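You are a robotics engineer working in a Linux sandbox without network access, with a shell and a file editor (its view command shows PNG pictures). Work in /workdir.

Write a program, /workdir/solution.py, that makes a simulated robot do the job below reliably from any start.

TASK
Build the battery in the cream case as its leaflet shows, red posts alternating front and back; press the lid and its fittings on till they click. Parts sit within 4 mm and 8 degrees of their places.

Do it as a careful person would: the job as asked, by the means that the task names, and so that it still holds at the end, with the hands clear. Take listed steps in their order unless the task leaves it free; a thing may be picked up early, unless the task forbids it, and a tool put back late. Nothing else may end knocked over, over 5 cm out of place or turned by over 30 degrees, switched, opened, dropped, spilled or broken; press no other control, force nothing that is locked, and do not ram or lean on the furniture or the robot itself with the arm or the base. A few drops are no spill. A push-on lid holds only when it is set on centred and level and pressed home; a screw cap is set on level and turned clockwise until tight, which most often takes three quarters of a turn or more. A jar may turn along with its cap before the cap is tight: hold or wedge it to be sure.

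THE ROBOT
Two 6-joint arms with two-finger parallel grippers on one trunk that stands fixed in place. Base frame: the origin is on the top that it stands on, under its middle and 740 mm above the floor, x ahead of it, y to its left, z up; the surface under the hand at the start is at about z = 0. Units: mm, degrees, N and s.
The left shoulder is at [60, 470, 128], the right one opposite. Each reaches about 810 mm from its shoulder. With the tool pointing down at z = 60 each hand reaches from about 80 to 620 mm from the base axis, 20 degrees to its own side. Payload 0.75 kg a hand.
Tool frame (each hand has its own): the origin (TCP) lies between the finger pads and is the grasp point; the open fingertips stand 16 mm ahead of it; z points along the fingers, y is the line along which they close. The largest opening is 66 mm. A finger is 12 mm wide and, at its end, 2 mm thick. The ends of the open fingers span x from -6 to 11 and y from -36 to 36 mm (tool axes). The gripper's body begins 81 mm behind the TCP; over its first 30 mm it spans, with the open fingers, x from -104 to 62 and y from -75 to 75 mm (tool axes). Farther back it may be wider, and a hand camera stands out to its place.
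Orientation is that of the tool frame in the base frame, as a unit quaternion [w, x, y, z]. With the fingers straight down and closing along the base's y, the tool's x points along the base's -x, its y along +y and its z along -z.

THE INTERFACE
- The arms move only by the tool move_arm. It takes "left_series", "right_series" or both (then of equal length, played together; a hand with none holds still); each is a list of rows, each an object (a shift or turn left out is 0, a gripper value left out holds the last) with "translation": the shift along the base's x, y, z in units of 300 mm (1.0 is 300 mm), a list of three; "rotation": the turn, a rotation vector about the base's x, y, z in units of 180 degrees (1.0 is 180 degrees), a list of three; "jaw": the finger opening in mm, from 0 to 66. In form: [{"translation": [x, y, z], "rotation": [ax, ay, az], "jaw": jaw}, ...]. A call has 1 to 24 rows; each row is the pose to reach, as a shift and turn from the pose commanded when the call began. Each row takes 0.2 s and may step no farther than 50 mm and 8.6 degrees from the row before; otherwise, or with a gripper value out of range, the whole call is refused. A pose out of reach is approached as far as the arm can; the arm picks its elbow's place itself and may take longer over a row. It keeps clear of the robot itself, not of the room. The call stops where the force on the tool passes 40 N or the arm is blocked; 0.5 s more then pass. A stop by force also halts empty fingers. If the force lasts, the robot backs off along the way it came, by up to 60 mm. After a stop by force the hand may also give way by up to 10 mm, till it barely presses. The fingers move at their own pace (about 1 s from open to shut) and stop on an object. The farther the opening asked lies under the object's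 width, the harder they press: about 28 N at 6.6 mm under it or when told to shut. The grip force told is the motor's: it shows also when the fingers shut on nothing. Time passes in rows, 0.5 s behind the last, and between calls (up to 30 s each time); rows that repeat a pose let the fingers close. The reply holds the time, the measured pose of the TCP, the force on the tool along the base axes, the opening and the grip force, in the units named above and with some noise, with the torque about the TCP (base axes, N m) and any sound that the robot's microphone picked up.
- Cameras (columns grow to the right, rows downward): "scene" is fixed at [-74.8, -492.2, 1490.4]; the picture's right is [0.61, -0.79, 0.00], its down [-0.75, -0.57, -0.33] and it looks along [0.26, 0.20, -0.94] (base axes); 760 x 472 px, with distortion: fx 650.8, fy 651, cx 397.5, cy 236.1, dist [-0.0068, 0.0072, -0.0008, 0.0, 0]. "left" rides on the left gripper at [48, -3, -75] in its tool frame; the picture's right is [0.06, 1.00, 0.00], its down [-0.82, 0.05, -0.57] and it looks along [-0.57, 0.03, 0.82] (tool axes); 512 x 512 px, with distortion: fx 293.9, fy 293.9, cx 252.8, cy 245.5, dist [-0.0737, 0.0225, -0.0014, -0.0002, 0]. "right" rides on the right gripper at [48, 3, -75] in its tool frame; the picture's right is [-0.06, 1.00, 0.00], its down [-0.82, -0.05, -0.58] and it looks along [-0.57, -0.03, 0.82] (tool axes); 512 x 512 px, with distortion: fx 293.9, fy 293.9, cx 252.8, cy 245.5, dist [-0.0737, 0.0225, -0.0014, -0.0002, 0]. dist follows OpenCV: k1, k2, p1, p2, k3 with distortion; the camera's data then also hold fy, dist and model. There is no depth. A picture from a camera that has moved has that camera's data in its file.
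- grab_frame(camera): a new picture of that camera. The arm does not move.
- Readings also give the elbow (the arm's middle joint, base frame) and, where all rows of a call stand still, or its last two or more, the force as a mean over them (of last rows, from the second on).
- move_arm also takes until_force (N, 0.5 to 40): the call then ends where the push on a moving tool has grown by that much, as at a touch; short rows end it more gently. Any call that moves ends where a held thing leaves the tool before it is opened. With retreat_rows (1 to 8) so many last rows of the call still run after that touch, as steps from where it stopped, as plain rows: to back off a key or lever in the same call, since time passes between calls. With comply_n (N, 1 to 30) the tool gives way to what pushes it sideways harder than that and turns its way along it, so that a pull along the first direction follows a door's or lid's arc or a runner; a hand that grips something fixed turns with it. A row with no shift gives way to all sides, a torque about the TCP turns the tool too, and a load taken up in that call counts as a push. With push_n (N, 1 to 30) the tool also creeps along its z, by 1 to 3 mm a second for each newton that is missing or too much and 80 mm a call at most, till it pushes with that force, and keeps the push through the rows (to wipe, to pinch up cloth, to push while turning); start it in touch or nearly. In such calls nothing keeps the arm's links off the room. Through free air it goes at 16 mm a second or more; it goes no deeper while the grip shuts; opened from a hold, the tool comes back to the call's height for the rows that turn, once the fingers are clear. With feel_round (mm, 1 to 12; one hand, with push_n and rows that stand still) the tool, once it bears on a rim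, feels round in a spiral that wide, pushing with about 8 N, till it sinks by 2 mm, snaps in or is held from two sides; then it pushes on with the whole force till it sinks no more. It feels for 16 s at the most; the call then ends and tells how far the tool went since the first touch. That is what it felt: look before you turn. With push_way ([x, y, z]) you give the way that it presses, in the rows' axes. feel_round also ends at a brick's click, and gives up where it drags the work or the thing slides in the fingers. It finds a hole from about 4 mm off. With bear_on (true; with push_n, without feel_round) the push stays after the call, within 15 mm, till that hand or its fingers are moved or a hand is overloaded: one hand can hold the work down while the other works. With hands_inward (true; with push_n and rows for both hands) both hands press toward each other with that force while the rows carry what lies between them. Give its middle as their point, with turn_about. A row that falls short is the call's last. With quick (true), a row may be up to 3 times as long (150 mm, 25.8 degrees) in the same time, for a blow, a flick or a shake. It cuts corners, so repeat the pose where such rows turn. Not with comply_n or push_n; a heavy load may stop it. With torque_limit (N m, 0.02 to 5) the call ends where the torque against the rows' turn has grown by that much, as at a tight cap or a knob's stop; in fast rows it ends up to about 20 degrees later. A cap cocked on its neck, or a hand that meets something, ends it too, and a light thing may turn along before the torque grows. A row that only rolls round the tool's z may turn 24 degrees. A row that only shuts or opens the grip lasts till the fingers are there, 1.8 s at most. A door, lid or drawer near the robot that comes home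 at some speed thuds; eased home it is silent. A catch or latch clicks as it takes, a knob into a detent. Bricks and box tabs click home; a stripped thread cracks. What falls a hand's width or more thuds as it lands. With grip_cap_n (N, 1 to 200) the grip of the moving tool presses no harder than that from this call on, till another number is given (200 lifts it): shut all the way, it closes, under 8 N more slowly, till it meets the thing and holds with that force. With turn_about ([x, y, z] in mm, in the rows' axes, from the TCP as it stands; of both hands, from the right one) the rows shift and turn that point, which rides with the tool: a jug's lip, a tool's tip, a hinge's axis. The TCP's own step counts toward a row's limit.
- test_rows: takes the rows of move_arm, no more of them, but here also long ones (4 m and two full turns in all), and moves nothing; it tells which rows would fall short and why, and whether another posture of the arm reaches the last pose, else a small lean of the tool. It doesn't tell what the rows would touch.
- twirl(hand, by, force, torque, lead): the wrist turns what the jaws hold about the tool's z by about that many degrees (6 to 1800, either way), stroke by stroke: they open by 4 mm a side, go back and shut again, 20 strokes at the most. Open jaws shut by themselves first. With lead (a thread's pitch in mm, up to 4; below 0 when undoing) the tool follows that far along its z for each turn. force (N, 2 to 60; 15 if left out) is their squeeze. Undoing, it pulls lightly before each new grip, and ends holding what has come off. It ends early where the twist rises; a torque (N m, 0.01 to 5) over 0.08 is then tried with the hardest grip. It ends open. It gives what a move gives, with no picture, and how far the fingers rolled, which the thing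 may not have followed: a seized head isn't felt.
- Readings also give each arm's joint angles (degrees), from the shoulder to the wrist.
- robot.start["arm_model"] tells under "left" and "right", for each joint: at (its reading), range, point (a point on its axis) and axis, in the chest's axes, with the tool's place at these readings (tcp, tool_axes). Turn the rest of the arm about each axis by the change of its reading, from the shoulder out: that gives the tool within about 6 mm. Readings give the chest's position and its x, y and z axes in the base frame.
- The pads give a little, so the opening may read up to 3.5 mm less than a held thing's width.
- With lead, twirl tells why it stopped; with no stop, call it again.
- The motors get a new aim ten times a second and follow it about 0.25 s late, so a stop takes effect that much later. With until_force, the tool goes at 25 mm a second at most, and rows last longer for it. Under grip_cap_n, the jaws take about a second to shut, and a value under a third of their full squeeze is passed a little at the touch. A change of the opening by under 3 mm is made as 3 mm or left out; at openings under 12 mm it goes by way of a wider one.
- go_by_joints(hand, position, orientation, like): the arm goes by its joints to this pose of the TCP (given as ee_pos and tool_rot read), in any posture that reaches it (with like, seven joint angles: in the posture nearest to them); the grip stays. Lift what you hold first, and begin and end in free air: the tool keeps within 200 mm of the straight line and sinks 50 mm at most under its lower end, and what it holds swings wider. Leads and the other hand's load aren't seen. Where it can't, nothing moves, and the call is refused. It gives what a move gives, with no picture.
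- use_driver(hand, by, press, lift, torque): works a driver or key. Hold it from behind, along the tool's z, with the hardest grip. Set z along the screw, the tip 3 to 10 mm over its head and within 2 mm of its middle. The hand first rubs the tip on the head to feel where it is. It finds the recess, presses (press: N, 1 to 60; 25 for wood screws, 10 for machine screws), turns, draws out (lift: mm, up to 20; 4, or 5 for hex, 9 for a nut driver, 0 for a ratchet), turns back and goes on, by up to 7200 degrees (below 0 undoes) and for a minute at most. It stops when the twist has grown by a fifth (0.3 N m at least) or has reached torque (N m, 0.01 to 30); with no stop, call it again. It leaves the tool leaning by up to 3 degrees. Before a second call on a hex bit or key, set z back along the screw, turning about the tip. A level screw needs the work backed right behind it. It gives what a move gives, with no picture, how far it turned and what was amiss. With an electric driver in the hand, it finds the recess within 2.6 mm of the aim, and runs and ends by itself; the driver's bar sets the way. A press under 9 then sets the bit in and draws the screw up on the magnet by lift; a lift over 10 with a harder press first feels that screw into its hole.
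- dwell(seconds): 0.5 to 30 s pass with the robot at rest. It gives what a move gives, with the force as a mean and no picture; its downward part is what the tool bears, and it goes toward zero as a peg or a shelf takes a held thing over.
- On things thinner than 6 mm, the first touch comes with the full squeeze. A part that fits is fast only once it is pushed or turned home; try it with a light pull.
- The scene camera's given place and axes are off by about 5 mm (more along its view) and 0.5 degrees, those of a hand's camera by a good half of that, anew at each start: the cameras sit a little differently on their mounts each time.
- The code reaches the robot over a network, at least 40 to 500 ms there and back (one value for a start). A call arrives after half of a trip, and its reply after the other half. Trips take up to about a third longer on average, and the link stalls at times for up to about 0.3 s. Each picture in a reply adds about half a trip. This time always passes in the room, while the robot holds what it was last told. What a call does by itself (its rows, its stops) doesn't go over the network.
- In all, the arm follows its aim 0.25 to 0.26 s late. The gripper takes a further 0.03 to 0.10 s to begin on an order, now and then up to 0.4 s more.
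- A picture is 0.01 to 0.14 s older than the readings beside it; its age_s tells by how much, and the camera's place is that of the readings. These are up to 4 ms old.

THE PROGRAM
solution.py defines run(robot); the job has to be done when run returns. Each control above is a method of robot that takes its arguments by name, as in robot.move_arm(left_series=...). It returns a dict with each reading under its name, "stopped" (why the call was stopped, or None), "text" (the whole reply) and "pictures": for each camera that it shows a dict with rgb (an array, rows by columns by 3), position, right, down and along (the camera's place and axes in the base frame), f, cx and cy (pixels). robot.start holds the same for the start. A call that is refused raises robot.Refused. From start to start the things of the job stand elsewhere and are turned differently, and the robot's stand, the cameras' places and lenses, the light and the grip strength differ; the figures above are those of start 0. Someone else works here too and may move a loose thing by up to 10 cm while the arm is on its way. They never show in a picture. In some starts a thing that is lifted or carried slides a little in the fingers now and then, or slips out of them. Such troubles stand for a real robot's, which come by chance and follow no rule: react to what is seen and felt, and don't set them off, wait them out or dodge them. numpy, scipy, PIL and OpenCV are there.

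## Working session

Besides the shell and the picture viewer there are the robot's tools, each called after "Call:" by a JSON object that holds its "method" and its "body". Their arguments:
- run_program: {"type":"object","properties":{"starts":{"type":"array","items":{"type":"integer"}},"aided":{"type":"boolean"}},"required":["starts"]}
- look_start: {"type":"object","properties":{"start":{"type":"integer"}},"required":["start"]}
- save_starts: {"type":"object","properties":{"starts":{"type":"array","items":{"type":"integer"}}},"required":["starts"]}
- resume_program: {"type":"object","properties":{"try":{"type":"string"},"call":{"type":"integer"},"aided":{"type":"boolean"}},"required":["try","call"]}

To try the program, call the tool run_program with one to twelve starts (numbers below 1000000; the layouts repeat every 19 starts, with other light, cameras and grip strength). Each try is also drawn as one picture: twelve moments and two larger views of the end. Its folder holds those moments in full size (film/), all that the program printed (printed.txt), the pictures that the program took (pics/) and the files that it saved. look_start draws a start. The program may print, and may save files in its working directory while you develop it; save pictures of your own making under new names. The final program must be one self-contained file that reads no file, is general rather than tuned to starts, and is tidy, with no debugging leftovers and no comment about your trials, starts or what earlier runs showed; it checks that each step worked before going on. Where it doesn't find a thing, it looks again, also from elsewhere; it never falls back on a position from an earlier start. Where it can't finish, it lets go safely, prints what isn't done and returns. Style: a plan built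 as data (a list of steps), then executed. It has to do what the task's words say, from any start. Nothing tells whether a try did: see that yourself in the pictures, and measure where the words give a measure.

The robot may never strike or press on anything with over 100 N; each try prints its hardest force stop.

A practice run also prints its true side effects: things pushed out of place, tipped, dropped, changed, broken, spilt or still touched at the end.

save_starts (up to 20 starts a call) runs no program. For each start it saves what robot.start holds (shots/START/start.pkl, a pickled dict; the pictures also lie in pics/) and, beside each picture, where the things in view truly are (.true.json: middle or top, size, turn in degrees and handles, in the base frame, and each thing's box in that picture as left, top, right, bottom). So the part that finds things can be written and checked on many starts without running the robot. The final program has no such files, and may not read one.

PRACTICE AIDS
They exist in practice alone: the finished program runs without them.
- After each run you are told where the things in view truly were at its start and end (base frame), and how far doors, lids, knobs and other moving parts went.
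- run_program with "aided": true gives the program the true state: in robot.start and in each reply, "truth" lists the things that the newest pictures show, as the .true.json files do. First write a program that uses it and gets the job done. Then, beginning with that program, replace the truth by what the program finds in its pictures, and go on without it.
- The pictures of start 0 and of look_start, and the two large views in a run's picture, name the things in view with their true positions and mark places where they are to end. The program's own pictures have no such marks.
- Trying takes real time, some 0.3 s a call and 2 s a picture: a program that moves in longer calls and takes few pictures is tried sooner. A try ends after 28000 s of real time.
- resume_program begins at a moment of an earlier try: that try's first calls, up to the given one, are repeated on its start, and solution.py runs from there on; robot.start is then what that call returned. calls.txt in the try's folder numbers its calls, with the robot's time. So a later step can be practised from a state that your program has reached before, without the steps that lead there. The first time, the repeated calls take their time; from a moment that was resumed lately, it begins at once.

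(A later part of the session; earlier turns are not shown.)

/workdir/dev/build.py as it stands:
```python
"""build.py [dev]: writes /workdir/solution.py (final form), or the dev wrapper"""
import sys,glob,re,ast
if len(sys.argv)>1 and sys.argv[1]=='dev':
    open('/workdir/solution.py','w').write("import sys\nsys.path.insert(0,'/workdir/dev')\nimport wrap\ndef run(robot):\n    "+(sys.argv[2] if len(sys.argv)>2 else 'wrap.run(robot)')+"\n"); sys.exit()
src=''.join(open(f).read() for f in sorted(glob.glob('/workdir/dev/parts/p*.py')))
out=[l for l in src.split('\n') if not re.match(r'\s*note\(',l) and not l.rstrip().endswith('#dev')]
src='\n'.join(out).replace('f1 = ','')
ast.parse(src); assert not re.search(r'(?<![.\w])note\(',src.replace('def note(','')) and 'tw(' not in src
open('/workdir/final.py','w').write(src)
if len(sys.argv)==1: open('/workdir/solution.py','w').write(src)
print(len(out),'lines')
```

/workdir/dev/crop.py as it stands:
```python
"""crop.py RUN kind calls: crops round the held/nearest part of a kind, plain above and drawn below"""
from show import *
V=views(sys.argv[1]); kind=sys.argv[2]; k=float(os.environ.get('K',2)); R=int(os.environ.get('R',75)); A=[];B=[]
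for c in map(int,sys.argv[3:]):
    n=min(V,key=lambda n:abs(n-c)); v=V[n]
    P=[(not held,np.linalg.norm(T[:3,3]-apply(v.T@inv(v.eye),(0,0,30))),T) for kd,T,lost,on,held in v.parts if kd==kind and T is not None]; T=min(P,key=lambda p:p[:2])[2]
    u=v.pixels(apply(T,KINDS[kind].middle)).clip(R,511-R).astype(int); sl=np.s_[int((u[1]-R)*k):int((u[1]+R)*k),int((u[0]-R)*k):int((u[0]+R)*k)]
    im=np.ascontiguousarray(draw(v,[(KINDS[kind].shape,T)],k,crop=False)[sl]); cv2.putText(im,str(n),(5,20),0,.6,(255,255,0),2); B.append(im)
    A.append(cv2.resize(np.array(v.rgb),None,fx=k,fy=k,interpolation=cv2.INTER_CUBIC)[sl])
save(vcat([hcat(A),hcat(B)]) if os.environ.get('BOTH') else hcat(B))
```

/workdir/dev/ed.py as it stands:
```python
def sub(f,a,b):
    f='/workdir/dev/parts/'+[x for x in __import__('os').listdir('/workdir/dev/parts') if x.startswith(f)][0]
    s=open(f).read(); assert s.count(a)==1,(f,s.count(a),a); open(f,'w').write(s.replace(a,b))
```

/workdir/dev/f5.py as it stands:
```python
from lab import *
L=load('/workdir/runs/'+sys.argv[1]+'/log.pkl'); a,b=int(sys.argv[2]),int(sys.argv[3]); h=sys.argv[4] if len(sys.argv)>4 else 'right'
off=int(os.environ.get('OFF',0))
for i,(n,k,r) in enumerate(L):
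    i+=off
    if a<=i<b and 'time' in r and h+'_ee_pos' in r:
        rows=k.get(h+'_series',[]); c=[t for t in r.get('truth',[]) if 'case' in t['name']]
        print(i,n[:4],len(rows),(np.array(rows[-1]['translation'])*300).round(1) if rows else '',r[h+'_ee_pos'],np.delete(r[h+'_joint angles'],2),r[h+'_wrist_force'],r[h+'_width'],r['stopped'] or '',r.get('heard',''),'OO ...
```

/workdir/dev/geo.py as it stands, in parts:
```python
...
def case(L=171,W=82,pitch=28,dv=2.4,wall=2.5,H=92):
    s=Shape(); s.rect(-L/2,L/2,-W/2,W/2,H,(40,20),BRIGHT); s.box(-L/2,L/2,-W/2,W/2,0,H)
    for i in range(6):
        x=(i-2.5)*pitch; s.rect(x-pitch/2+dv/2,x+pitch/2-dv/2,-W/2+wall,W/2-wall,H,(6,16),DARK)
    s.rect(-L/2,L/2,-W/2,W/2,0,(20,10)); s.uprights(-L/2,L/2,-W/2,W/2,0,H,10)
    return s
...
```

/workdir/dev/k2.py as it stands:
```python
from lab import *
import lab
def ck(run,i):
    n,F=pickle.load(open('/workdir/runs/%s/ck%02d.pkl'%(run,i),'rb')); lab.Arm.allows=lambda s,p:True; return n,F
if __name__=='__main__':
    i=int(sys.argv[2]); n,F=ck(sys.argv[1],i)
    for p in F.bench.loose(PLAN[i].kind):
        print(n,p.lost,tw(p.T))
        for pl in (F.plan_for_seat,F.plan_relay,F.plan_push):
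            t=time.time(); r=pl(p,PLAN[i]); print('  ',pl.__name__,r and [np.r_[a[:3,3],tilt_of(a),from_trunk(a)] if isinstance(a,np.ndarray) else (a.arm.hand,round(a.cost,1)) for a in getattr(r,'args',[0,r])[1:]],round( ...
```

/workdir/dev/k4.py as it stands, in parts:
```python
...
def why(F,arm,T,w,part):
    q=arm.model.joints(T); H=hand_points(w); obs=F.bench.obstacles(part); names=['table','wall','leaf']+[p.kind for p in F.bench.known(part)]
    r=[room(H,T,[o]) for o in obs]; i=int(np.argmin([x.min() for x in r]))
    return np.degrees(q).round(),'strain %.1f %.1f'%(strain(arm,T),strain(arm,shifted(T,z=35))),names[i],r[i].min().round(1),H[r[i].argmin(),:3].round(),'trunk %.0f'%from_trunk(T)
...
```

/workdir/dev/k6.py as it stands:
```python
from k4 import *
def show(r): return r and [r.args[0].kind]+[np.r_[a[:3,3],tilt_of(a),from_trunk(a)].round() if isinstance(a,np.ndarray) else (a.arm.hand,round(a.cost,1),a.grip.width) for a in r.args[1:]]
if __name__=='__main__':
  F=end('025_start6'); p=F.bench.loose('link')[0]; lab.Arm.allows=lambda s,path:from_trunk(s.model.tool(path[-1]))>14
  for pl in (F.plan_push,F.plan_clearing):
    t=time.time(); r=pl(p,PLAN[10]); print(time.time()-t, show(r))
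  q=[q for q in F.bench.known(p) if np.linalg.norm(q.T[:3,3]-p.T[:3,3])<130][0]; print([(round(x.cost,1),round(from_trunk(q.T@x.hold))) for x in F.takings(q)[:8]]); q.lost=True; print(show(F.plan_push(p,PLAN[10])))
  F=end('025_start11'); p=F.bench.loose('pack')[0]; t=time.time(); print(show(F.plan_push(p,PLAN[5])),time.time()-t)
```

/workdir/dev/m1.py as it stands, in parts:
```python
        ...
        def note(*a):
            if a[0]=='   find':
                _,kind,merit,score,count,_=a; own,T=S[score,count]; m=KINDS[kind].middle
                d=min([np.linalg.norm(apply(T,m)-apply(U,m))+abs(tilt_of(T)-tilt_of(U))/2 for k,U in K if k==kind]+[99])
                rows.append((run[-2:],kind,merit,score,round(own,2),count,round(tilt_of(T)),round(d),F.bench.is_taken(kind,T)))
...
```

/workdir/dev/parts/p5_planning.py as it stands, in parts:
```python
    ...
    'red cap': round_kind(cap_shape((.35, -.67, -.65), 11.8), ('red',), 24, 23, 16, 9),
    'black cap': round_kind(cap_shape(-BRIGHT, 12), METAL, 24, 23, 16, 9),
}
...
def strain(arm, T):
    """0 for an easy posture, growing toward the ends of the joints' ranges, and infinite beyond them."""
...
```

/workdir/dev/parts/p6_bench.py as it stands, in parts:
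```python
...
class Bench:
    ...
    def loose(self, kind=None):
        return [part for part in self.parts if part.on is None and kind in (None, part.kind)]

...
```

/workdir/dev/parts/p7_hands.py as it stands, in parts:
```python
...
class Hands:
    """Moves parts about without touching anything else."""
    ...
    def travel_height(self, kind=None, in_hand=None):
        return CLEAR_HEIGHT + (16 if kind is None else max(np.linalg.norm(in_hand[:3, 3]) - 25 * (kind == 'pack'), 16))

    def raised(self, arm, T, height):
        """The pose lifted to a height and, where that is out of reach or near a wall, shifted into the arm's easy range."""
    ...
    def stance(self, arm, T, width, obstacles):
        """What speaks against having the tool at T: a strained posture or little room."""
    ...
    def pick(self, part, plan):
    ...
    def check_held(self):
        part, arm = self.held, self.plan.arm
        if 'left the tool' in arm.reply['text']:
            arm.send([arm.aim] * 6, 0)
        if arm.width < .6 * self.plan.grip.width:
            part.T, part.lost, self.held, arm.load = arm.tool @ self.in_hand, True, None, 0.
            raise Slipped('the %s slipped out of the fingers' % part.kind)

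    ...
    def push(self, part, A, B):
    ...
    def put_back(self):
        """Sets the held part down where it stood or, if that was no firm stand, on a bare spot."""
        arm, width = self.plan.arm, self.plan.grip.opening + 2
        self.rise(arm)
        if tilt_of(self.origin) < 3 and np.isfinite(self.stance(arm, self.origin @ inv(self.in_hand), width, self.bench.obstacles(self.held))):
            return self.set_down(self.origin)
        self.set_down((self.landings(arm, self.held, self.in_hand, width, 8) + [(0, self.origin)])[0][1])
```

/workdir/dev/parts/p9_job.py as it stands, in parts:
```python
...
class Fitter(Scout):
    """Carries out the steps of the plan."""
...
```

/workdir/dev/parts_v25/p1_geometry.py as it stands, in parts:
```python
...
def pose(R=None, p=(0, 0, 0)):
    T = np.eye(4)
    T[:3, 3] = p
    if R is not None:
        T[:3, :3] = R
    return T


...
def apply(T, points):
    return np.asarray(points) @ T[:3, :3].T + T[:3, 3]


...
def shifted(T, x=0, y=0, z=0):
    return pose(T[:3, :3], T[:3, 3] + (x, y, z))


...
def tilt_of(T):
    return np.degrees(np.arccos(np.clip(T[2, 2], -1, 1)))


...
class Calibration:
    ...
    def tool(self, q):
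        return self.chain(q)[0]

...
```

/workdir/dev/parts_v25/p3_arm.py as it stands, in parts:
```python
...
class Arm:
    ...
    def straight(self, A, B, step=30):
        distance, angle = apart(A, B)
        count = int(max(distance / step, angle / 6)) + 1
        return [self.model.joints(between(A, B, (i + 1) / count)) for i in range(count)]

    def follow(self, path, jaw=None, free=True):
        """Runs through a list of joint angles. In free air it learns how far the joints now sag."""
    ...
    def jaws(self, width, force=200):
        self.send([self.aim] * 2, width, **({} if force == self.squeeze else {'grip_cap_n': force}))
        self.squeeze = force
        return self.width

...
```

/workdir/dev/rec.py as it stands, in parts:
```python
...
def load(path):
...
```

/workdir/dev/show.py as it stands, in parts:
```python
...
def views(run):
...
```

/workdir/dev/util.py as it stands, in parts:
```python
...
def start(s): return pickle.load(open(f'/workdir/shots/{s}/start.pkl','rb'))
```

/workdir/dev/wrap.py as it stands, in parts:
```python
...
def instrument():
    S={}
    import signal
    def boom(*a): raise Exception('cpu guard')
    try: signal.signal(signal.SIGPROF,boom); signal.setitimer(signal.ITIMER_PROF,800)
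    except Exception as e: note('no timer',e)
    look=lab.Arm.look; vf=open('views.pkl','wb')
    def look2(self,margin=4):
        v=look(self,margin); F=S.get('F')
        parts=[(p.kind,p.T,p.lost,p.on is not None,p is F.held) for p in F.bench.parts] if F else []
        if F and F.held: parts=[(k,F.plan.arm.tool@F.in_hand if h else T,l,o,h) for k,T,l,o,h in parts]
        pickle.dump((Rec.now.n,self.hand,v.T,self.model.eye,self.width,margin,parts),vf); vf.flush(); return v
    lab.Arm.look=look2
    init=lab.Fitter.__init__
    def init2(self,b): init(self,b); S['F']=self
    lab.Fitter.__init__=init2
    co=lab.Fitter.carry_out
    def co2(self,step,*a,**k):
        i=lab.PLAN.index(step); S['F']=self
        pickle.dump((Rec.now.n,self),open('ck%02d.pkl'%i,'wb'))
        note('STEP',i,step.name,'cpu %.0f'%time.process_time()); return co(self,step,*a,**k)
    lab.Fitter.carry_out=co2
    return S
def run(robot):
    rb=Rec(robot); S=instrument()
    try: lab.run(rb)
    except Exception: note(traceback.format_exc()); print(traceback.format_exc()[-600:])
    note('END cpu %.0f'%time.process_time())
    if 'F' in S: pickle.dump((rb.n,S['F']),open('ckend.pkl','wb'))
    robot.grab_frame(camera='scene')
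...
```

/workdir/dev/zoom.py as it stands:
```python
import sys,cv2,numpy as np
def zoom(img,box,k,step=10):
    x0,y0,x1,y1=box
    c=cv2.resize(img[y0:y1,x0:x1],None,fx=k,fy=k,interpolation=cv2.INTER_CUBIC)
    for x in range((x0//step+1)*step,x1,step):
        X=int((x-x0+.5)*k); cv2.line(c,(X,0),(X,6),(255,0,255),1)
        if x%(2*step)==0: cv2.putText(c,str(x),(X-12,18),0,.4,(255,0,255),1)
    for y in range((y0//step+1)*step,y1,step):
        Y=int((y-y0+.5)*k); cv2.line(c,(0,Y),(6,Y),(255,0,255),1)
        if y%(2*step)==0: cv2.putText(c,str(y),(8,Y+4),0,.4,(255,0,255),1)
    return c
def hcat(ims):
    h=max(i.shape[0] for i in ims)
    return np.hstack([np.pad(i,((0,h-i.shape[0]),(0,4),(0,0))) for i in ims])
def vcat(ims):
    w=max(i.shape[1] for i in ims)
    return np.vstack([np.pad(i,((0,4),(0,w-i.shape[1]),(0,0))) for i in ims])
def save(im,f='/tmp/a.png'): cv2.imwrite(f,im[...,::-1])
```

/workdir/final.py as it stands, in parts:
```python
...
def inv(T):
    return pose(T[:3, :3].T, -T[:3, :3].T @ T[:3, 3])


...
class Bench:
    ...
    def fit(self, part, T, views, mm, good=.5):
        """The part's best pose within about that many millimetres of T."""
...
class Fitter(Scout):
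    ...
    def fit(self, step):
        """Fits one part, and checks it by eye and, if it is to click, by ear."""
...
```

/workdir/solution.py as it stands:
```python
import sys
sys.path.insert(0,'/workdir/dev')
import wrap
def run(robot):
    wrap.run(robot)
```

View /tmp/a.png

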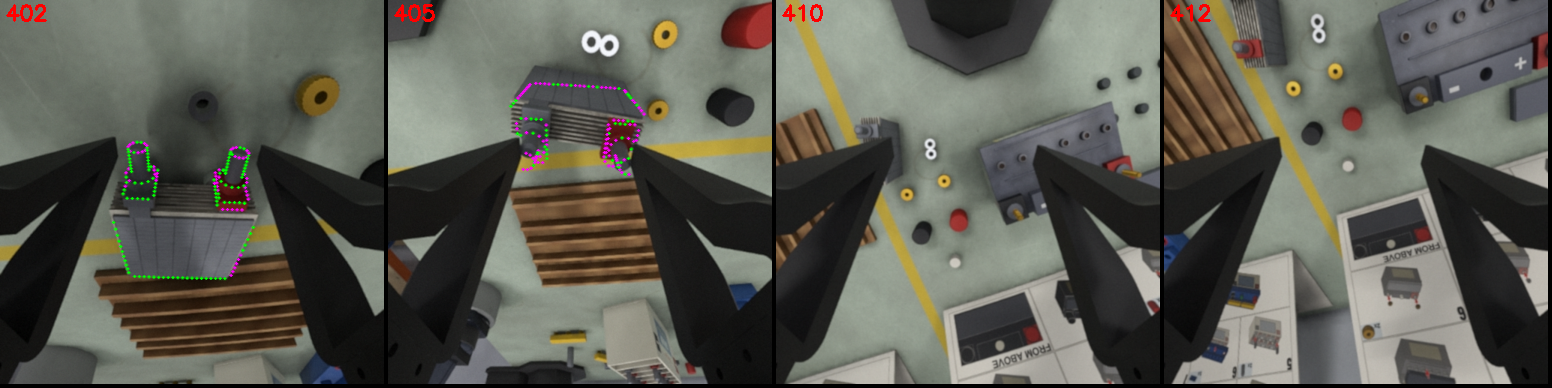

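```bash
cd /workdir/dev; sed -i "s/,(c\[0\]\['centre'\]\[:2\],c\[0\]\['yaw'\]) if c else ''//; s/r\['stopped'\] or ''/(r['stopped'] or '')[:16]/" f5.py; cat > n.sh <<'EOF'
awk -v a=$2 -v b=$3 '$1>=a && $1<=b' /workdir/runs/$1/notes.txt | grep -v "${4:-find\|base}" | sed 's/  */ /g' | cut -c1-150
EOF
chmod +x n.sh; ./n.sh 027_start17 243 262; python3 f5.py 027_start17 257 263 left; python3 f5.py 027_start17 395 400 left; echo; ./n.sh 027_start13 212 227; echo; ./n.sh 027_start15 896 904; ./n.sh 027_start15 952 975 "find\|base\|confirm"; python3 f5.py 027_start15 958 963
```

```text
 246 380 confirm pack 0.73 172 [-0.12 -0.03 0.15 -0. 0.21 0.14]
 248 383 confirm pack 0.62 305 [-0.05 0.91 1.48 -0.02 0.01 -0. ]
 257 392 confirm pack 0.67 123 [ 0.77 -0.66 -1.18 0.59 -0.22 -0.06]
 261 400 TROUBLE pack in cell 2 the left hand is stuck
258 move 2 [0. 0. 0.] [485.7, 20.4, 69.0] [ 40.2  44.1  57.2  23.6  59.2 -57.1] [0.6, 0.8, 0.4] 23.0   
259 move 7 [-46.4  52.6 141.8] [479.3, 30.5, 75.0] [ 40.1  44.1  55.   21.3  65.2 -53.6] [-7.9, 6.3, -4.4] 23.0 stopped in row 5  
260 move 8 [-43.7  48.3 163.3] [478.1, 29.8, 106.8] [ 40.2  43.9  49.   20.3  72.  -50.7] [-9.1, 8.9, -4.9] 23.0 stopped in row 6  
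261 move 9 [-44.7  47.4 131.9] [474.7, 32.3, 146.0] [ 40.2  43.1  43.   19.8  78.7 -48.5] [-9.8, 9.1, -7.1] 23.0 stopped in row 7  
262 move 17 [-43.7  46.4  92.8] [435.8, 74.0, 226.7] [ 39.4  25.8  57.9  20.   78.6 -49.3] [13.9, -11.6, -0.9] 23.0   
395 move 2 [0. 0. 0.] [488.7, 21.5, 64.8] [ 39.6  44.3  57.9  25.1  58.  121. ] [5.1, -5.1, -0.4] 23.0   
396 move 8 [-45.2  51.  145.8] [482.1, 29.9, 74.4] [ 39.5  43.7  56.4  23.4  63.1 123.9] [-7.8, 8.0, -4.6] 23.0 stopped in row 6  
397 move 8 [-43.6  47.9 162.4] [471.7, 39.7, 120.1] [ 39.3  39.8  54.5  22.4  70.3 127. ] [-9.4, 8.4, -5.5] 23.0 stopped in row 7  
398 move 8 [-33.8  36.7 117. ] [443.3, 67.0, 225.2] [ 38.8  27.2  56.7  22.3  77.3 129.1] [14.5, -11.1, -1.4] 23.0   
399 go_b 0  [440.5, 73.9, 213.8] [ 38.5  27.2  58.3  22.   78.1 129. ] [8.6, -8.4, -2.3] 23.0   

 214 314 confirm pack 0.67 157 [-1.19 1.1 -0.3 0.1 -0.11 -0.41]
 216 316 confirm pack 0.64 330 [-0.03 0.27 -1.6 -0.06 0.1 0.12]
 224 325 confirm pack 0.65 158 [ 0.1 -0.25 -0.46 -0.04 0.05 0.22]
 227 330 held 0.35 -> 0.52 [-0.02 0.67 0.47 -0.69 -0.05 0.05]
 227 330 TROUBLE pack in cell 2 the pack cannot be seated as it is held

 903 1380 confirm strip 0.36 84 [-0.05 0.16 -0.08 0. 0.02 -0.07]
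 903 1380 TROUBLE vent strip at the - end the strip is not where it was
 953 1453 see 0.67 [ 1.75 1.02 5.01 -0.53 -0.51 0.22]
 955 1457 see 0.67 [-0.44 0.01 4.98 -0.45 -0.58 -0.32]
 956 1459 sunk 7.2 [-5.1, -3.5, 1.0]
 958 1460 lowered 0.71 [-0.04 -0.92 -0.07 0.29 0.27 -0. ] [2.4, 0.7, 4.5] None
 959 1462 press 12 [-1.8, -1.7, 6.6] [-0.03 -0.61 1.45 0.51 -0.19 -0.09] 3
 960 1464 press 19 [-1.2, -0.8, 21.7] [-0.11 -0.17 0.69 -0.08 -0.24 0.08] 4
 965 1470 inspect 0.88 80 [ 0.05 0.01 -0.57 -0.01 -0.06 0.11]
 973 1481 press 12 [0.1, -0.2, 11.6] [-0.1 -0.29 0.29 0. -0.16 0.08] 3
 974 1482 press 19 [1.7, 1.8, 17.8] [-0.1 -0.1 0.2 0. 0. -0. ] 3
 975 1483 press 25 [5.5, 2.6, 26.0] [ 0.2 0.2 0.89 0.08 -0.08 0.16] 4
959 move 3 [-1.3 -1.8 -8.9] [299.9, -283.9, 144.9] [ 36.3  -7.5 114.7   2.4  73.6 127.5] [-1.8, -1.7, 6.6] 16.9   
960 move 3 [-3.3 -2.7 -9.8] [299.7, -284.0, 144.2] [ 36.4  -7.4 114.8   2.2  73.6 127.7] [-1.2, -0.8, 21.7] 16.9  snap 
961 move 1 [ 3.5  3.1 10.5] [299.7, -284.0, 144.2] [ 36.5  -7.4 114.8   2.2  73.6 127.7] [-2.6, -0.4, 11.3] 16.9  pop 
962 move 2 [0. 0. 0.] [297.0, -283.8, 144.2] [ 36.6  -7.4 114.8   2.4  74.2 127.8] [-5.6, -2.8, 13.9] 24.7   
```

```bash
cd /workdir/dev; cat > k7.py <<'EOF'
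from k6 import *
from k2 import ck
from show import views
n,F=ck('027_start13',3); v=views('027_start13')[227]; arm=F.bench.right
i=[h for *_,h in v.parts].index(True); p=F.bench.parts[i]; tool=v.T@inv(v.eye); ih=inv(tool)@v.parts[i][1]
print(n,apply(inv(ih),TIPS),tilt_of(inv(ih))); T=F.bench.case.T@PLAN[3].seat@inv(ih); F.bench.case.T=shifted(F.bench.case.T,z=-11); print(*why(F,arm,T,62,p),strain(arm,shifted(T,z=97)))
EOF
python3 k7.py
```

```text
211 [-0.4   1.2  78.28] 170.0310913154994
[ 58.  19.  90.  -8.  81. -22.] strain 0.0 0.0 case -0.2 [-3. 33. 16.] trunk 178 0.0
```

```bash
cd /workdir/dev; cat > e9.py <<'EOF'
from ed import sub
sub('p7',"11 * (part.kind == 'pack')","14 * (part.kind == 'pack')")
sub('p3','''            pace = np.clip((np.degrees(min(a[2], b[2])) - 30) / 4, 2.5, 12)
            worst = max(worst, (np.degrees(abs(b - a)) / (12, 12, pace, 12, 12, 12)).max() / count)''','''            pace = np.clip((np.degrees(min(a[2], b[2])) - 30 - 14 * self.load) / 4, 2.5 - self.load, 12)
            worst = max(worst, (np.degrees(abs(b - a)) / (12, pace * (2 - self.load), pace, 12, 12, 12)).max() / count)''')
sub('p3','''none too long for a row."""''','''none too long for a row. An outstretched arm goes
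        slowly, or its friction would be taken for a push."""''')
sub('p7','''        height = self.travel_height(*load)
        for _ in range(3):
            if arm.tool[2, 3] < height - 15:
                up = shifted(arm.tool, z=min(straight, height - arm.tool[2, 3]))
''','''        height = self.travel_height(*load)
        clear = min(arm.tool[2, 3] + straight, height)
        for _ in range(5):
            if arm.tool[2, 3] < height - 15:
                up = shifted(arm.tool, z=max(clear - arm.tool[2, 3], 0))
''')
sub('p6_','if fit.score < .38:','if fit.score < (.38 if mm > 2 else .3):')
sub('p7','''            tools = [pose(R, apply(lies, (0, 0, 98.5)) - R @ PADS) for R in turns]
            costs = [self.stance(arm, T, 68, obstacles) + (180 - tilt_of(T)) ** 2 / 200 + 10 * (tilt_of(inv(lies) @ T) < 85) for T in tools]
''','''            tools = [pose(R, apply(lies, (0, 0, 98.5)) - R @ (TIPS - (0, 0, depth))) for R in turns for depth in (8.5, 5)]
            costs = [self.stance(arm, T, 68, obstacles) + (180 - tilt_of(T)) ** 2 / 200 + 10 * (tilt_of(inv(lies) @ T) < 85) + i % 2
                     for i, T in enumerate(tools)]
''')
sub('p7','11 if grip is BY_POSTS','18 if grip is BY_POSTS')
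EOF
python3 e9.py; cat >> wrap.py <<'EOF'
def drops(robot,kinds=('link','pillar','eye','strip','red cap','black cap','lid')):
    """lets go of each kind once, on purpose, to practise the recovery"""
    todo=list(kinds)+['pillar','strip','pack']; rng=np.random.default_rng(int(abs(robot.start['right_ee_pos'][0])*10))
    rise=lab.Hands.rise; pick=lab.Hands.pick; S={'on':False}
    def pick2(self,part,plan):
        S['on']=part.kind in todo and lab.tilt_of(part.T)<10 and len(part.tried)==0
        try: return pick(self,part,plan)
        finally: S['on']=False
    def rise2(self,arm,straight=35):
        if S['on'] and self.held:
            S['on']=False; todo.remove(self.held.kind); h=rng.uniform(45,130); note('DROP',self.held.kind,round(h))
            up=lab.shifted(arm.tool,z=35); arm.follow(arm.straight(arm.tool,up,15)+arm.straight(up,self.raised(arm,up,up[2,3]+h-35)))
            w=arm.width; arm.follow(arm.straight(arm.tool,self.raised(arm,lab.shifted(arm.tool,*rng.uniform(-25,25,2)),arm.tool[2,3]+70),20),66); arm.jaws(0); self.check_held()
        return rise(self,arm,straight)
    co=lab.Fitter.carry_out
    def co2(self,step):
        try: return co(self,step)
        except lab.Trouble as e:
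            note('TROUBLE GAVE UP',step.name,e)
            if step.kind in ('pack','lid'): raise
            if self.held: self.put_back()
            P=self.bench.loose(step.kind); self.bench.parts.remove(max(P,key=lambda p:(p.lost,len(p.tried))))
    lab.Hands.pick=pick2; lab.Hands.rise=rise2; lab.Fitter.carry_out=co2; Rec.calls=3000; Rec.wall=6000
    run(robot)
EOF
sed -i 's/ITIMER_PROF,800/ITIMER_PROF,1200/' wrap.py; python3 build.py dev "wrap.drops(robot)"; cat ../solution.py
```

```text
import sys
sys.path.insert(0,'/workdir/dev')
import wrap
def run(robot):
    wrap.drops(robot)
```

Call:
{"method": "run_program", "body": {"starts": [11,15,1,10], "aided": true}}

```text
start 11: the program ran to its end; ended at 1079 s after 781 calls; force stops 0; side effects: sb spacer1 was pushed out of place; picture: runs/028_start11/film.png
truly, at the start (base frame, mm): empty battery case middle [295.0, -135.0, 46.0], turned 112.0 degrees; plate pack middle [192.0, -53.0, 52.0], turned 4.0 degrees; plate pack middle [214.0, 287.0, 19.0], turned 81.0 degrees; plate pack middle [91.0, 47.0, 56.0], turned 108.0 degrees; plate pack middle [457.0, 24.0, 52.0], turned 107.0 degrees; plate pack middle [229.0, 128.0, 60.0], turned 91.0 degrees; plate pack middle [436.0, 141.0, 52.0], turned 41.0 degrees; cell link middle [416.0, -429.0, 5.0], turned -104.0 degrees; cell link middle [361.0, -363.0, 5.0], turned 179.0 degrees; cell link middle [284.0, -413.0, 5.0], turned 127.0 degrees; cell link middle [230.0, -406.0, 5.0], turned -91.0 degrees; cell link middle [532.0, -311.0, 5.0], turned 18.0 degrees; terminal pillar middle [346.0, -313.0, 20.0], turned -180.0 degrees; terminal pillar middle [141.0, -273.0, 20.0], turned -116.0 degrees; blue battery lid middle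 [440.0, -106.0, 20.0], turned -89.0 degrees; yellow vent strip middle [231.0, -321.0, 10.0], turned -42.0 degrees
truly, at the end (base frame, mm): empty battery case middle [296.0, -135.0, 46.0], turned 112.0 degrees; plate pack middle [323.0, -199.0, 57.0], turned 112.0 degrees; plate pack middle [186.0, 371.0, 16.0], turned -2.0 degrees; plate pack middle [300.0, -148.0, 57.0], turned 112.0 degrees; plate pack middle [312.0, -173.0, 57.0], turned -68.0 degrees; plate pack middle [279.0, -95.0, 57.0], turned 112.0 degrees; plate pack middle [291.0, -121.0, 57.0], turned -67.0 degrees; cell link middle [416.0, -429.0, 5.0], turned -104.0 degrees; cell link middle [361.0, -363.0, 5.0], turned 179.0 degrees; cell link middle [284.0, -413.0, 5.0], turned 127.0 degrees; cell link middle [230.0, -406.0, 5.0], turned -91.0 degrees; cell link middle [532.0, -311.0, 5.0], turned 18.0 degrees; terminal pillar middle [346.0, -313.0, 20.0], turned -180.0 degrees; terminal pillar middle [141.0, -273.0, 20.0], turned -116.0 degrees; blue battery lid middle [440.0, -106.0, 20.0], turned -89.0 degrees; yellow vent strip middle [231.0, -321.0, 10.0], turned -42.0 degrees
Stopped: no pack can be gripped where it lies. Not done: pack in cell 6, link from cell 1 to 2, link from cell 3 to 4, link from cell 5 to 6, link from cell 2 to 3, link from cell 4 to 5, pillar on cell 1, pillar on cell 6, lid, charge eye, vent strip at the + end, vent strip at the - end, red cap, black cap.

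start 15: the program ran to its end; ended at 3641 s after 2324 calls; force stops 10, the hardest at 59 N; side effects: sb boot1 tipped; nb red is still touched; picture: runs/028_start15/film.png
truly, at the start (base frame, mm): empty battery case middle [289.0, -246.0, 46.0], turned -90.0 degrees; plate pack middle [265.0, 84.0, 60.0], turned -90.0 degrees; plate pack middle [477.0, -39.0, 52.0], turned -21.0 degrees; plate pack middle [557.0, 89.0, 52.0], turned 112.0 degrees; plate pack middle [129.0, -51.0, 52.0], turned -140.0 degrees; plate pack middle [371.0, 22.0, 60.0], turned -90.0 degrees; plate pack middle [304.0, 192.0, 29.0], turned -130.0 degrees; cell link middle [383.0, -472.0, 5.0], turned -91.0 degrees; cell link middle [195.0, -298.0, 5.0], turned 20.0 degrees; cell link middle [218.0, -416.0, 5.0], turned 75.0 degrees; cell link middle [164.0, -191.0, 5.0], turned 154.0 degrees; cell link middle [153.0, -602.0, 5.0], turned -150.0 degrees; terminal pillar middle [320.0, -101.0, 20.0], turned 21.0 degrees; terminal pillar middle [63.0, -313.0, 20.0], turned -134.0 degrees; blue battery lid middle [465.0, -263.0, 20.0], turned -89.0 degrees; yellow vent strip middle [471.0, -602.0, 10.0], turned 61.0 degrees
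truly, at the end (base frame, mm): empty battery case middle [294.0, -240.0, 46.0], turned -92.0 degrees; plate pack middle [292.0, -283.0, 57.0], turned -92.0 degrees; plate pack middle [293.0, -310.0, 57.0], turned 88.0 degrees; terminal pillar middle [275.0, -168.0, 113.0], turned -84.0 degrees; terminal pillar middle [57.0, -226.0, 8.0], turned 11.0 degrees; blue battery lid middle [294.0, -240.0, 108.0], turned -92.0 degrees; yellow vent strip middle [304.0, -200.0, 136.0], turned -92.0 degrees; yellow vent strip middle [302.0, -282.0, 129.0], turned -91.0 degrees; green charge eye middle [267.0, -253.0, 127.0], turned -26.0 degrees; red post cap middle [328.0, -398.0, 251.0], turned -129.0 degrees; black post cap middle [269.0, -82.0, 12.0], turned -90.0 degrees; refilled battery middle [298.0, 380.0, 58.0], turned -90.0 degrees; red terminal boot middle [343.0, 250.0, 15.0], turned -90.0 degrees; brass thumb nut middle [284.0, 250.0, 6.0], turned -90.0 degrees; long valve cover middle [398.0, 530.0, 7.0], turned -90.0 degrees; terminal spacer middle [230.0, 250.0, 5.0], turned -90.0 degrees
The battery is built.

start 1: the program ran to its end; ended at 3929 s after 2532 calls; force stops 0; side effects: nb red on the floor; picture: runs/028_start1/film.png
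truly, at the start (base frame, mm): empty battery case middle [303.0, -93.0, 46.0], turned -88.0 degrees; plate pack middle [269.0, 170.0, 60.0], turned -87.0 degrees; plate pack middle [477.0, 60.0, 52.0], turned 176.0 degrees; plate pack middle [131.0, -44.0, 52.0], turned -66.0 degrees; plate pack middle [194.0, 285.0, 52.0], turned 21.0 degrees; plate pack middle [98.0, 188.0, 52.0], turned -84.0 degrees; plate pack middle [66.0, 80.0, 52.0], turned -119.0 degrees; cell link middle [406.0, -257.0, 5.0], turned 60.0 degrees; cell link middle [539.0, -408.0, 5.0], turned 94.0 degrees; cell link middle [235.0, -404.0, 5.0], turned 83.0 degrees; cell link middle [338.0, -435.0, 5.0], turned 134.0 degrees; cell link middle [333.0, -356.0, 5.0], turned -28.0 degrees; terminal pillar middle [54.0, -198.0, 20.0], turned -62.0 degrees; terminal pillar middle [281.0, -514.0, 20.0], turned -72.0 degrees; blue battery lid middle [435.0, -103.0, 20.0], turned -82.0 degrees; yellow vent strip middle [20.0, -282.0, 10.0], turned -38.0 degrees
truly, at the end (base frame, mm): empty battery case middle [305.0, -90.0, 46.0], turned -87.0 degrees; terminal pillar middle [73.0, -197.0, 8.0], turned 45.0 degrees; terminal pillar middle [279.0, -21.0, 113.0], turned 12.0 degrees; blue battery lid middle [305.0, -90.0, 108.0], turned -87.0 degrees; yellow vent strip middle [312.0, -48.0, 129.0], turned 93.0 degrees; yellow vent strip middle [120.0, -293.0, 9.0], turned 83.0 degrees; green charge eye middle [279.0, -106.0, 127.0], turned 66.0 degrees; black post cap middle [416.0, -393.0, 12.0], turned 30.0 degrees; refilled battery middle [298.0, 480.0, 58.0], turned -90.0 degrees; red terminal boot middle [343.0, 350.0, 15.0], turned -90.0 degrees; brass thumb nut middle [284.0, 350.0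, 6.0], turned -90.0 degrees; black terminal boot middle [343.0, 294.0, 15.0], turned -90.0 degrees; terminal spacer middle [230.0, 350.0, 5.0], turned -90.0 degrees; brass thumb nut middle [284.0, 294.0, 6.0], turned -90.0 degrees; white vent filter middle [403.0, 322.0, 9.0], turned -90.0 degrees; terminal spacer middle [230.0, 294.0, 5.0], turned -90.0 degrees
The battery is built.

start 10: the program ran to its end; ended at 2706 s after 2301 calls; force stops 5, the hardest at 41 N; side effects: none; picture: runs/028_start10/film.png
truly, at the start (base frame, mm): empty battery case middle [273.0, -110.0, 46.0], turned -90.0 degrees; plate pack middle [164.0, 249.0, 52.0], turned -96.0 degrees; plate pack middle [113.0, 180.0, 52.0], turned -159.0 degrees; plate pack middle [118.0, -257.0, 52.0], turned 111.0 degrees; plate pack middle [423.0, 256.0, 52.0], turned 107.0 degrees; plate pack middle [168.0, -53.0, 52.0], turned -93.0 degrees; plate pack middle [520.0, 169.0, 52.0], turned -108.0 degrees; cell link middle [213.0, -239.0, 5.0], turned -17.0 degrees; cell link middle [336.0, -401.0, 5.0], turned -152.0 degrees; cell link middle [475.0, -392.0, 5.0], turned 168.0 degrees; cell link middle [251.0, -301.0, 5.0], turned -158.0 degrees; cell link middle [351.0, -136.0, 5.0], turned -151.0 degrees; terminal pillar middle [403.0, -383.0, 20.0], turned 82.0 degrees; terminal pillar middle [155.0, -194.0, 20.0], turned -65.0 degrees; blue battery lid middle [439.0, -96.0, 20.0], turned -92.0 degrees; yellow vent strip middle [431.0, -289.0, 10.0], turned 87.0 degrees
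truly, at the end (base frame, mm): empty battery case middle [274.0, -109.0, 46.0], turned -89.0 degrees; plate pack middle [275.0, -178.0, 57.0], turned 92.0 degrees; plate pack middle [272.0, -39.0, 57.0], turned -89.0 degrees; terminal pillar middle [428.0, -367.0, 8.0], turned -121.0 degrees; terminal pillar middle [207.0, -49.0, 8.0], turned -137.0 degrees; blue battery lid middle [274.0, -109.0, 108.0], turned -89.0 degrees; yellow vent strip middle [283.0, -151.0, 137.0], turned -89.0 degrees; yellow vent strip middle [282.0, -67.0, 129.0], turned -89.0 degrees; green charge eye middle [246.0, -124.0, 135.0], turned -17.0 degrees; red post cap middle [387.0, -581.0, 12.0], turned 159.0 degrees; black post cap middle [463.0, -387.0, 12.0], turned -30.0 degrees; refilled battery middle [298.0, 480.0, 58.0], turned -90.0 degrees; red terminal boot middle [343.0, 350.0, 15.0], turned -90.0 degrees; brass thumb nut middle [284.0, 350.0, 6.0], turned -90.0 degrees; black terminal boot middle [343.0, 294.0, 15.0], turned -90.0 degrees; terminal spacer middle [230.0, 350.0, 5.0], turned -90.0 degrees
The battery is built.
```

```bash
cd /workdir/dev; for s in 11 1; do echo == $s; grep "TROUBLE\|DROP\|relay\|push " ../runs/028_start$s/notes.txt | awk '$1>380' | sed 's/  */ /g; s/\.[0-9]*//g; s/TROUBLE//' | cut -c1-125; done; python3 f5.py 028_start11 395 420 left | grep -B4 -A1 stopped | cut -c1-130
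```

```text
== 11
 419 623 relay pack [209 236 10 -56 68 66] left 52 180 [ 136 -8 0 -0 -0 -150]
 432 648  pack in cell 6 the pack slipped out of the fingers
 466 675 relay pack [215 273 17 -70 64 61] left 52 170 [168 -24 0 0 0 90]
 483 722  pack in cell 6 the pack slipped out of the fingers
 506 742 relay pack [233 277 17 -84 52 78] left 52 180 [ 136 -8 0 -0 -0 -150]
 519 791  pack in cell 6 the pack slipped out of the fingers
 623 812  pack in cell 6 no pack can be gripped where it lies
 778 983  pack in cell 6 no pack can be gripped where it lies
 778 983  GAVE UP pack in cell 6 no pack can be gripped where it lies
== 1
 427 711  pack in cell 6 no pack can be gripped where it lies
 504 801 relay pack [ 114 -157 6 -113 17 115] right 52 160 [ 408 -424 0 0 0 180]
 518 860  pack in cell 6 the pack slipped out of the fingers
 578 942 DROP link 113
 581 948  link from cell 1 to 2 the link slipped out of the fingers
 719 1154 relay link [ 160 -366 -0 0 0 114] right 46 160 [ 376 -328 0 -0 -0 -120]
 777 1245 DROP pillar 54
 780 1250  pillar on cell 1 the pillar slipped out of the fingers
 797 1274 DROP pillar 96
 800 1280  pillar on cell 1 the pillar slipped out of the fingers
 844 1362  pillar on cell 6 no pillar can be gripped where it lies
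 924 1485  pillar on cell 6 no pillar can be gripped where it lies
 924 1485  GAVE UP pillar on cell 6 no pillar can be gripped where it lies
 934 1533 DROP lid 123
 937 1539  lid the lid slipped out of the fingers
1006 1628 DROP eye 57
1009 1634  charge eye the eye slipped out of the fingers
1028 1657 relay eye [ 213 -434 8 14 87 -15 ] right 16 130 [ 360 -296 0 0 0 90]
1049 1709  charge eye the eye is not where it was
1114 1800 DROP strip 106
1117 1806  vent strip at the + end the strip slipped out of the fingers
1139 1838 DROP strip 100
1142 1844  vent strip at the + end the strip slipped out of the fingers
1178 1888  vent strip at the + end the strip cannot be seated as it is held
1229 1973  vent strip at the - end the fingers shut to 11 mm on the strip
1241 1988  vent strip at the - end the fingers shut to 11 mm on the strip
1253 2004  vent strip at the - end the fingers shut to 11 mm on the strip
1266 2021  vent strip at the - end the fingers shut to 11 mm on the strip
1272 2028  vent strip at the - end the strip is not where it was
1541 2423  vent strip at the - end the strip does not go in
1646 2604  vent strip at the - end the strip does not go in
1646 2604  GAVE UP vent strip at the - end the strip does not go in
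1665 2636 DROP red cap 111
1668 2642  red cap the red cap slipped out of the fingers
1754 2742 relay red cap [ 585 -544 11 63 71 -65] right 24 60 [ 429 -385 12 -90 52 90]
1782 2816  red cap the red cap is not where it was
1794 2831 push red cap [ 433 -372 12 22 -88 21] [ 407 -353 19 ] [ 438 -410 19 ] 180
1811 2873 push red cap [ 469 -389 11 49 -75 49] [ 452 -424 19 ] [ 467 -393 19 ] 180
1834 2917  red cap the red cap is not where it was
1921 3057  red cap the red cap does not sit home
1935 3075  red cap the red cap is not where it was
2100 3279  red cap no red cap is to be found
2345 3591  red cap no red cap is to be found
2345 3591  GAVE UP red cap no red cap is to be found
2358 3615 DROP black cap 57
2361 3620  black cap the black cap slipped out of the fingers
2398 3666  black cap the fingers shut to 31 mm on the black cap
2413 3684  black cap the black cap is not where it was
2430 3706 relay black cap [ 347 -212 11 -64 70 66] right 24 60 [ 413 -401 12 -90 52 90]
2433 3739  black cap the black cap is not where it was
2451 3761 relay black cap [ 347 -213 11 -64 71 65] right 24 60 [ 413 -401 12 -90 52 90]
2454 3793  black cap the black cap is not where it was
2474 3817 relay black cap [ 347 -212 11 -64 70 66] right 24 60 [ 413 -401 12 -90 52 90]
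2503 3889  black cap the black cap is not where it was
2528 3922  black cap the black cap is not where it was
2528 3922  GAVE UP black cap the black cap is not where it was
```

```bash
cd /workdir/dev; cat > m5.py <<'EOF'
"""m5.py RUN a b hand kind: calls with the truth of the nearest part"""
from lab import *
L=load('/workdir/runs/'+sys.argv[1]+'/log.pkl'); h=sys.argv[4]; off=int(os.environ.get('OFF',0)); p=np.zeros(3)
for i in range(int(sys.argv[2]),int(sys.argv[3])):
    n,k,r=L[i-off]; rows=k.get(h+'_series',[]); p=np.array(r.get(h+'_ee_pos',p))
    c=sorted([t for t in r.get('truth') or [] if sys.argv[5] in t['name']],key=lambda t:np.linalg.norm(t['centre']-p))[:1]
    if h+'_ee_pos' in r: print(i,len(rows),p.round(),np.round(r[h+'_wrist_force']),r[h+'_width'],r[h+'_gripper_force'],(r['stopped'] or '')[8:17],r.get('heard',''),[{k:v for k,v in t.items() if k in ('centre','yaw','tilt')} for t in c])
EOF
python3 m5.py 028_start11 429 433 left pack; python3 m5.py 028_start11 480 484 left pack;  python3 m5.py 028_start11 516 520 left pack; python3 m5.py 028_start1 515 519 right pack; grep -A6 "relay pack.* 52 " ../runs/028_start1[05]/notes.txt | grep -v confirm | cut -c18-150|head; BOTH=1 R=110 K=1.2 python3 crop.py 028_start11 pack 429 432 479 482 515 518
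```

```text
430 2 [225. 332.  32.] [ 2. -2.  2.] 51.5 14.9   [{'centre': [214.0, 287.0, 19.0], 'yaw': 80.0, 'tilt': 81}]
431 14 [221. 311. 119.] [-2.  1. -2.] 17.7 0.1 in row 14  [{'centre': [214.0, 325.0, 18.0], 'yaw': -3.0, 'tilt': 90}]
432 6 [221. 311. 119.] [-2.  2. -1.] 0.0 26.3   [{'centre': [214.0, 325.0, 18.0], 'yaw': -3.0, 'tilt': 90}]
481 2 [220. 371.  25.] [ 4. -2. -1.] 50.2 16.0   [{'centre': [214.0, 325.0, 19.0], 'yaw': -4.0, 'tilt': 90}]
482 16 [218. 355. 100.] [ 1.  1. -0.] 5.5 0.0 in row 13  [{'centre': [212.0, 325.0, 18.0], 'yaw': 19.0, 'tilt': 90}]
483 6 [218. 355. 100.] [ 2. -1. -2.] 0.0 25.9   [{'centre': [212.0, 325.0, 18.0], 'yaw': 19.0, 'tilt': 90}]
517 2 [200. 369.  24.] [ 2. -2.  5.] 50.2 16.0   [{'centre': [212.0, 325.0, 18.0], 'yaw': 18.0, 'tilt': 90}]
518 15 [208. 351. 116.] [ 1. -0. -0.] 4.4 0.0 in row 14  [{'centre': [186.0, 371.0, 16.0], 'yaw': -2.0, 'tilt': 94}]
519 6 [208. 351. 116.] [1. 1. 2.] 0.0 25.6   [{'centre': [186.0, 371.0, 16.0], 'yaw': -2.0, 'tilt': 94}]
516 2 [  26. -122.   23.] [-0. -3.  2.] 51.6 16.2   [{'centre': [69.0, -141.0, 12.0], 'yaw': -143.0, 'tilt': 90}]
517 16 [  54. -134.  126.] [-1. -3. -1.] 19.9 0.1 in row 16  [{'centre': [67.0, -146.0, 52.0], 'yaw': 134.0, 'tilt': 0}]
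518 6 [  54. -134.  126.] [-1. -4. -2.] 0.0 26.0   [{'centre': [68.0, -146.0, 52.0], 'yaw': 134.0, 'tilt': 0}]
15/notes.txt: 276  456   relay pack [308.06 138.76  19.05 -52.35 -68.35 -77.79] left 52 180 [152.   8.   0.   0.   0. -60.]
15/notes.txt- 286  476 TROUBLE pack in cell 2 the pack is not where it was
15/notes.txt- 312  512 stock: lost pack 0.3092524237782818 678
15/notes.txt- 312  512    find pack 0.42 0.34 839 [497.97 266.71   2.67  -0.01   0.14   0.03]

15/notes.txt: 377  647   relay pack [ 108.71 -152.11   11.63   63.62   68.7   -50.56] right 52 180 [  24. -152.    0.    0.    0.  -3
15/notes.txt- 389  669 TROUBLE pack in cell 4 the pack slipped out of the fingers
15/notes.txt- 391  672   anchor jump [ 0.74  0.58 -1.71  0.02 -0.16  0.  ] 671.7
15/notes.txt- 411  695 stock: lost black cap 0.06421832696777705 411
```

View /tmp/a.png

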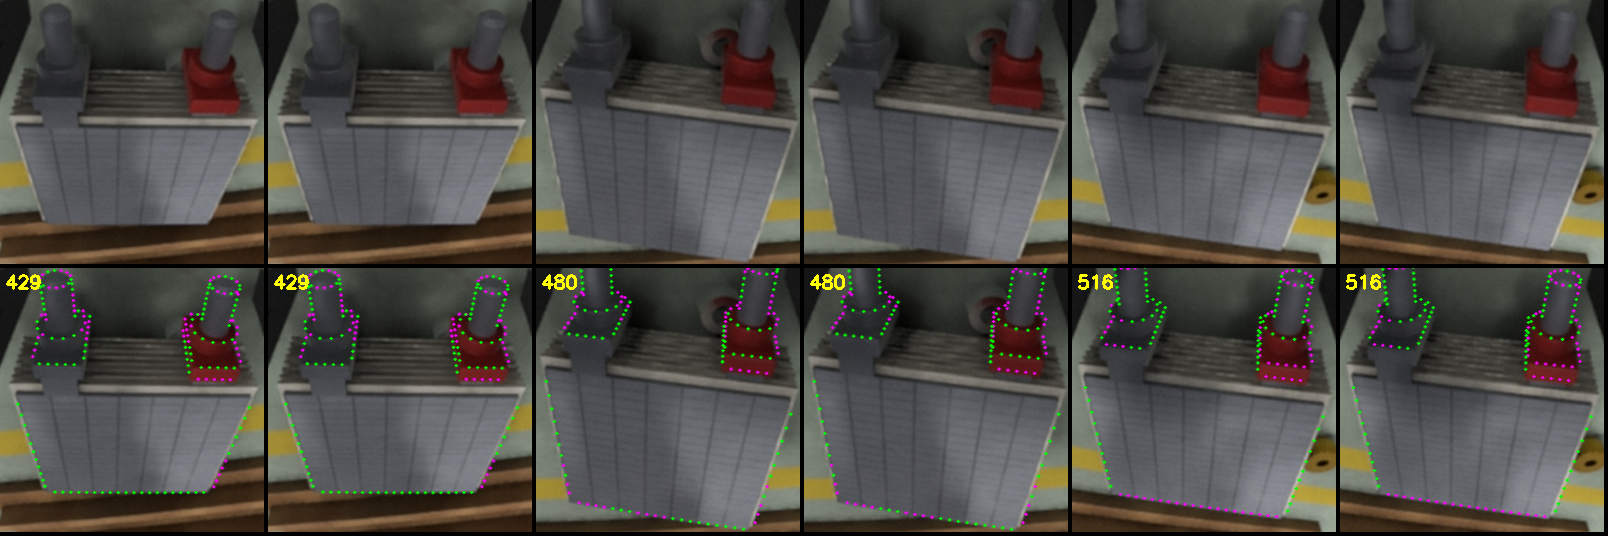

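```bash
cd /workdir/dev; ./n.sh 028_start15 276 286;  PER=3 K=1 python3 show.py 028_start15 280 282 286
```

```text
 276 456 relay pack [308.06 138.76 19.05 -52.35 -68.35 -77.79] left 52 180 [152. 8. 0. 0. 0. -60.]
 280 468 confirm pack 0.64 169 [ 1.2 -0.1 0.59 -0.87 0.01 -1.92]
 282 471 confirm pack 0.42 341 [-0.07 -0. -0.02 0.02 -0.14 -0.13]
 286 476 confirm pack 0.2 344 [-0.19 0.33 0.56 -0. 0.29 0.25]
 286 476 TROUBLE pack in cell 2 the pack is not where it was
```

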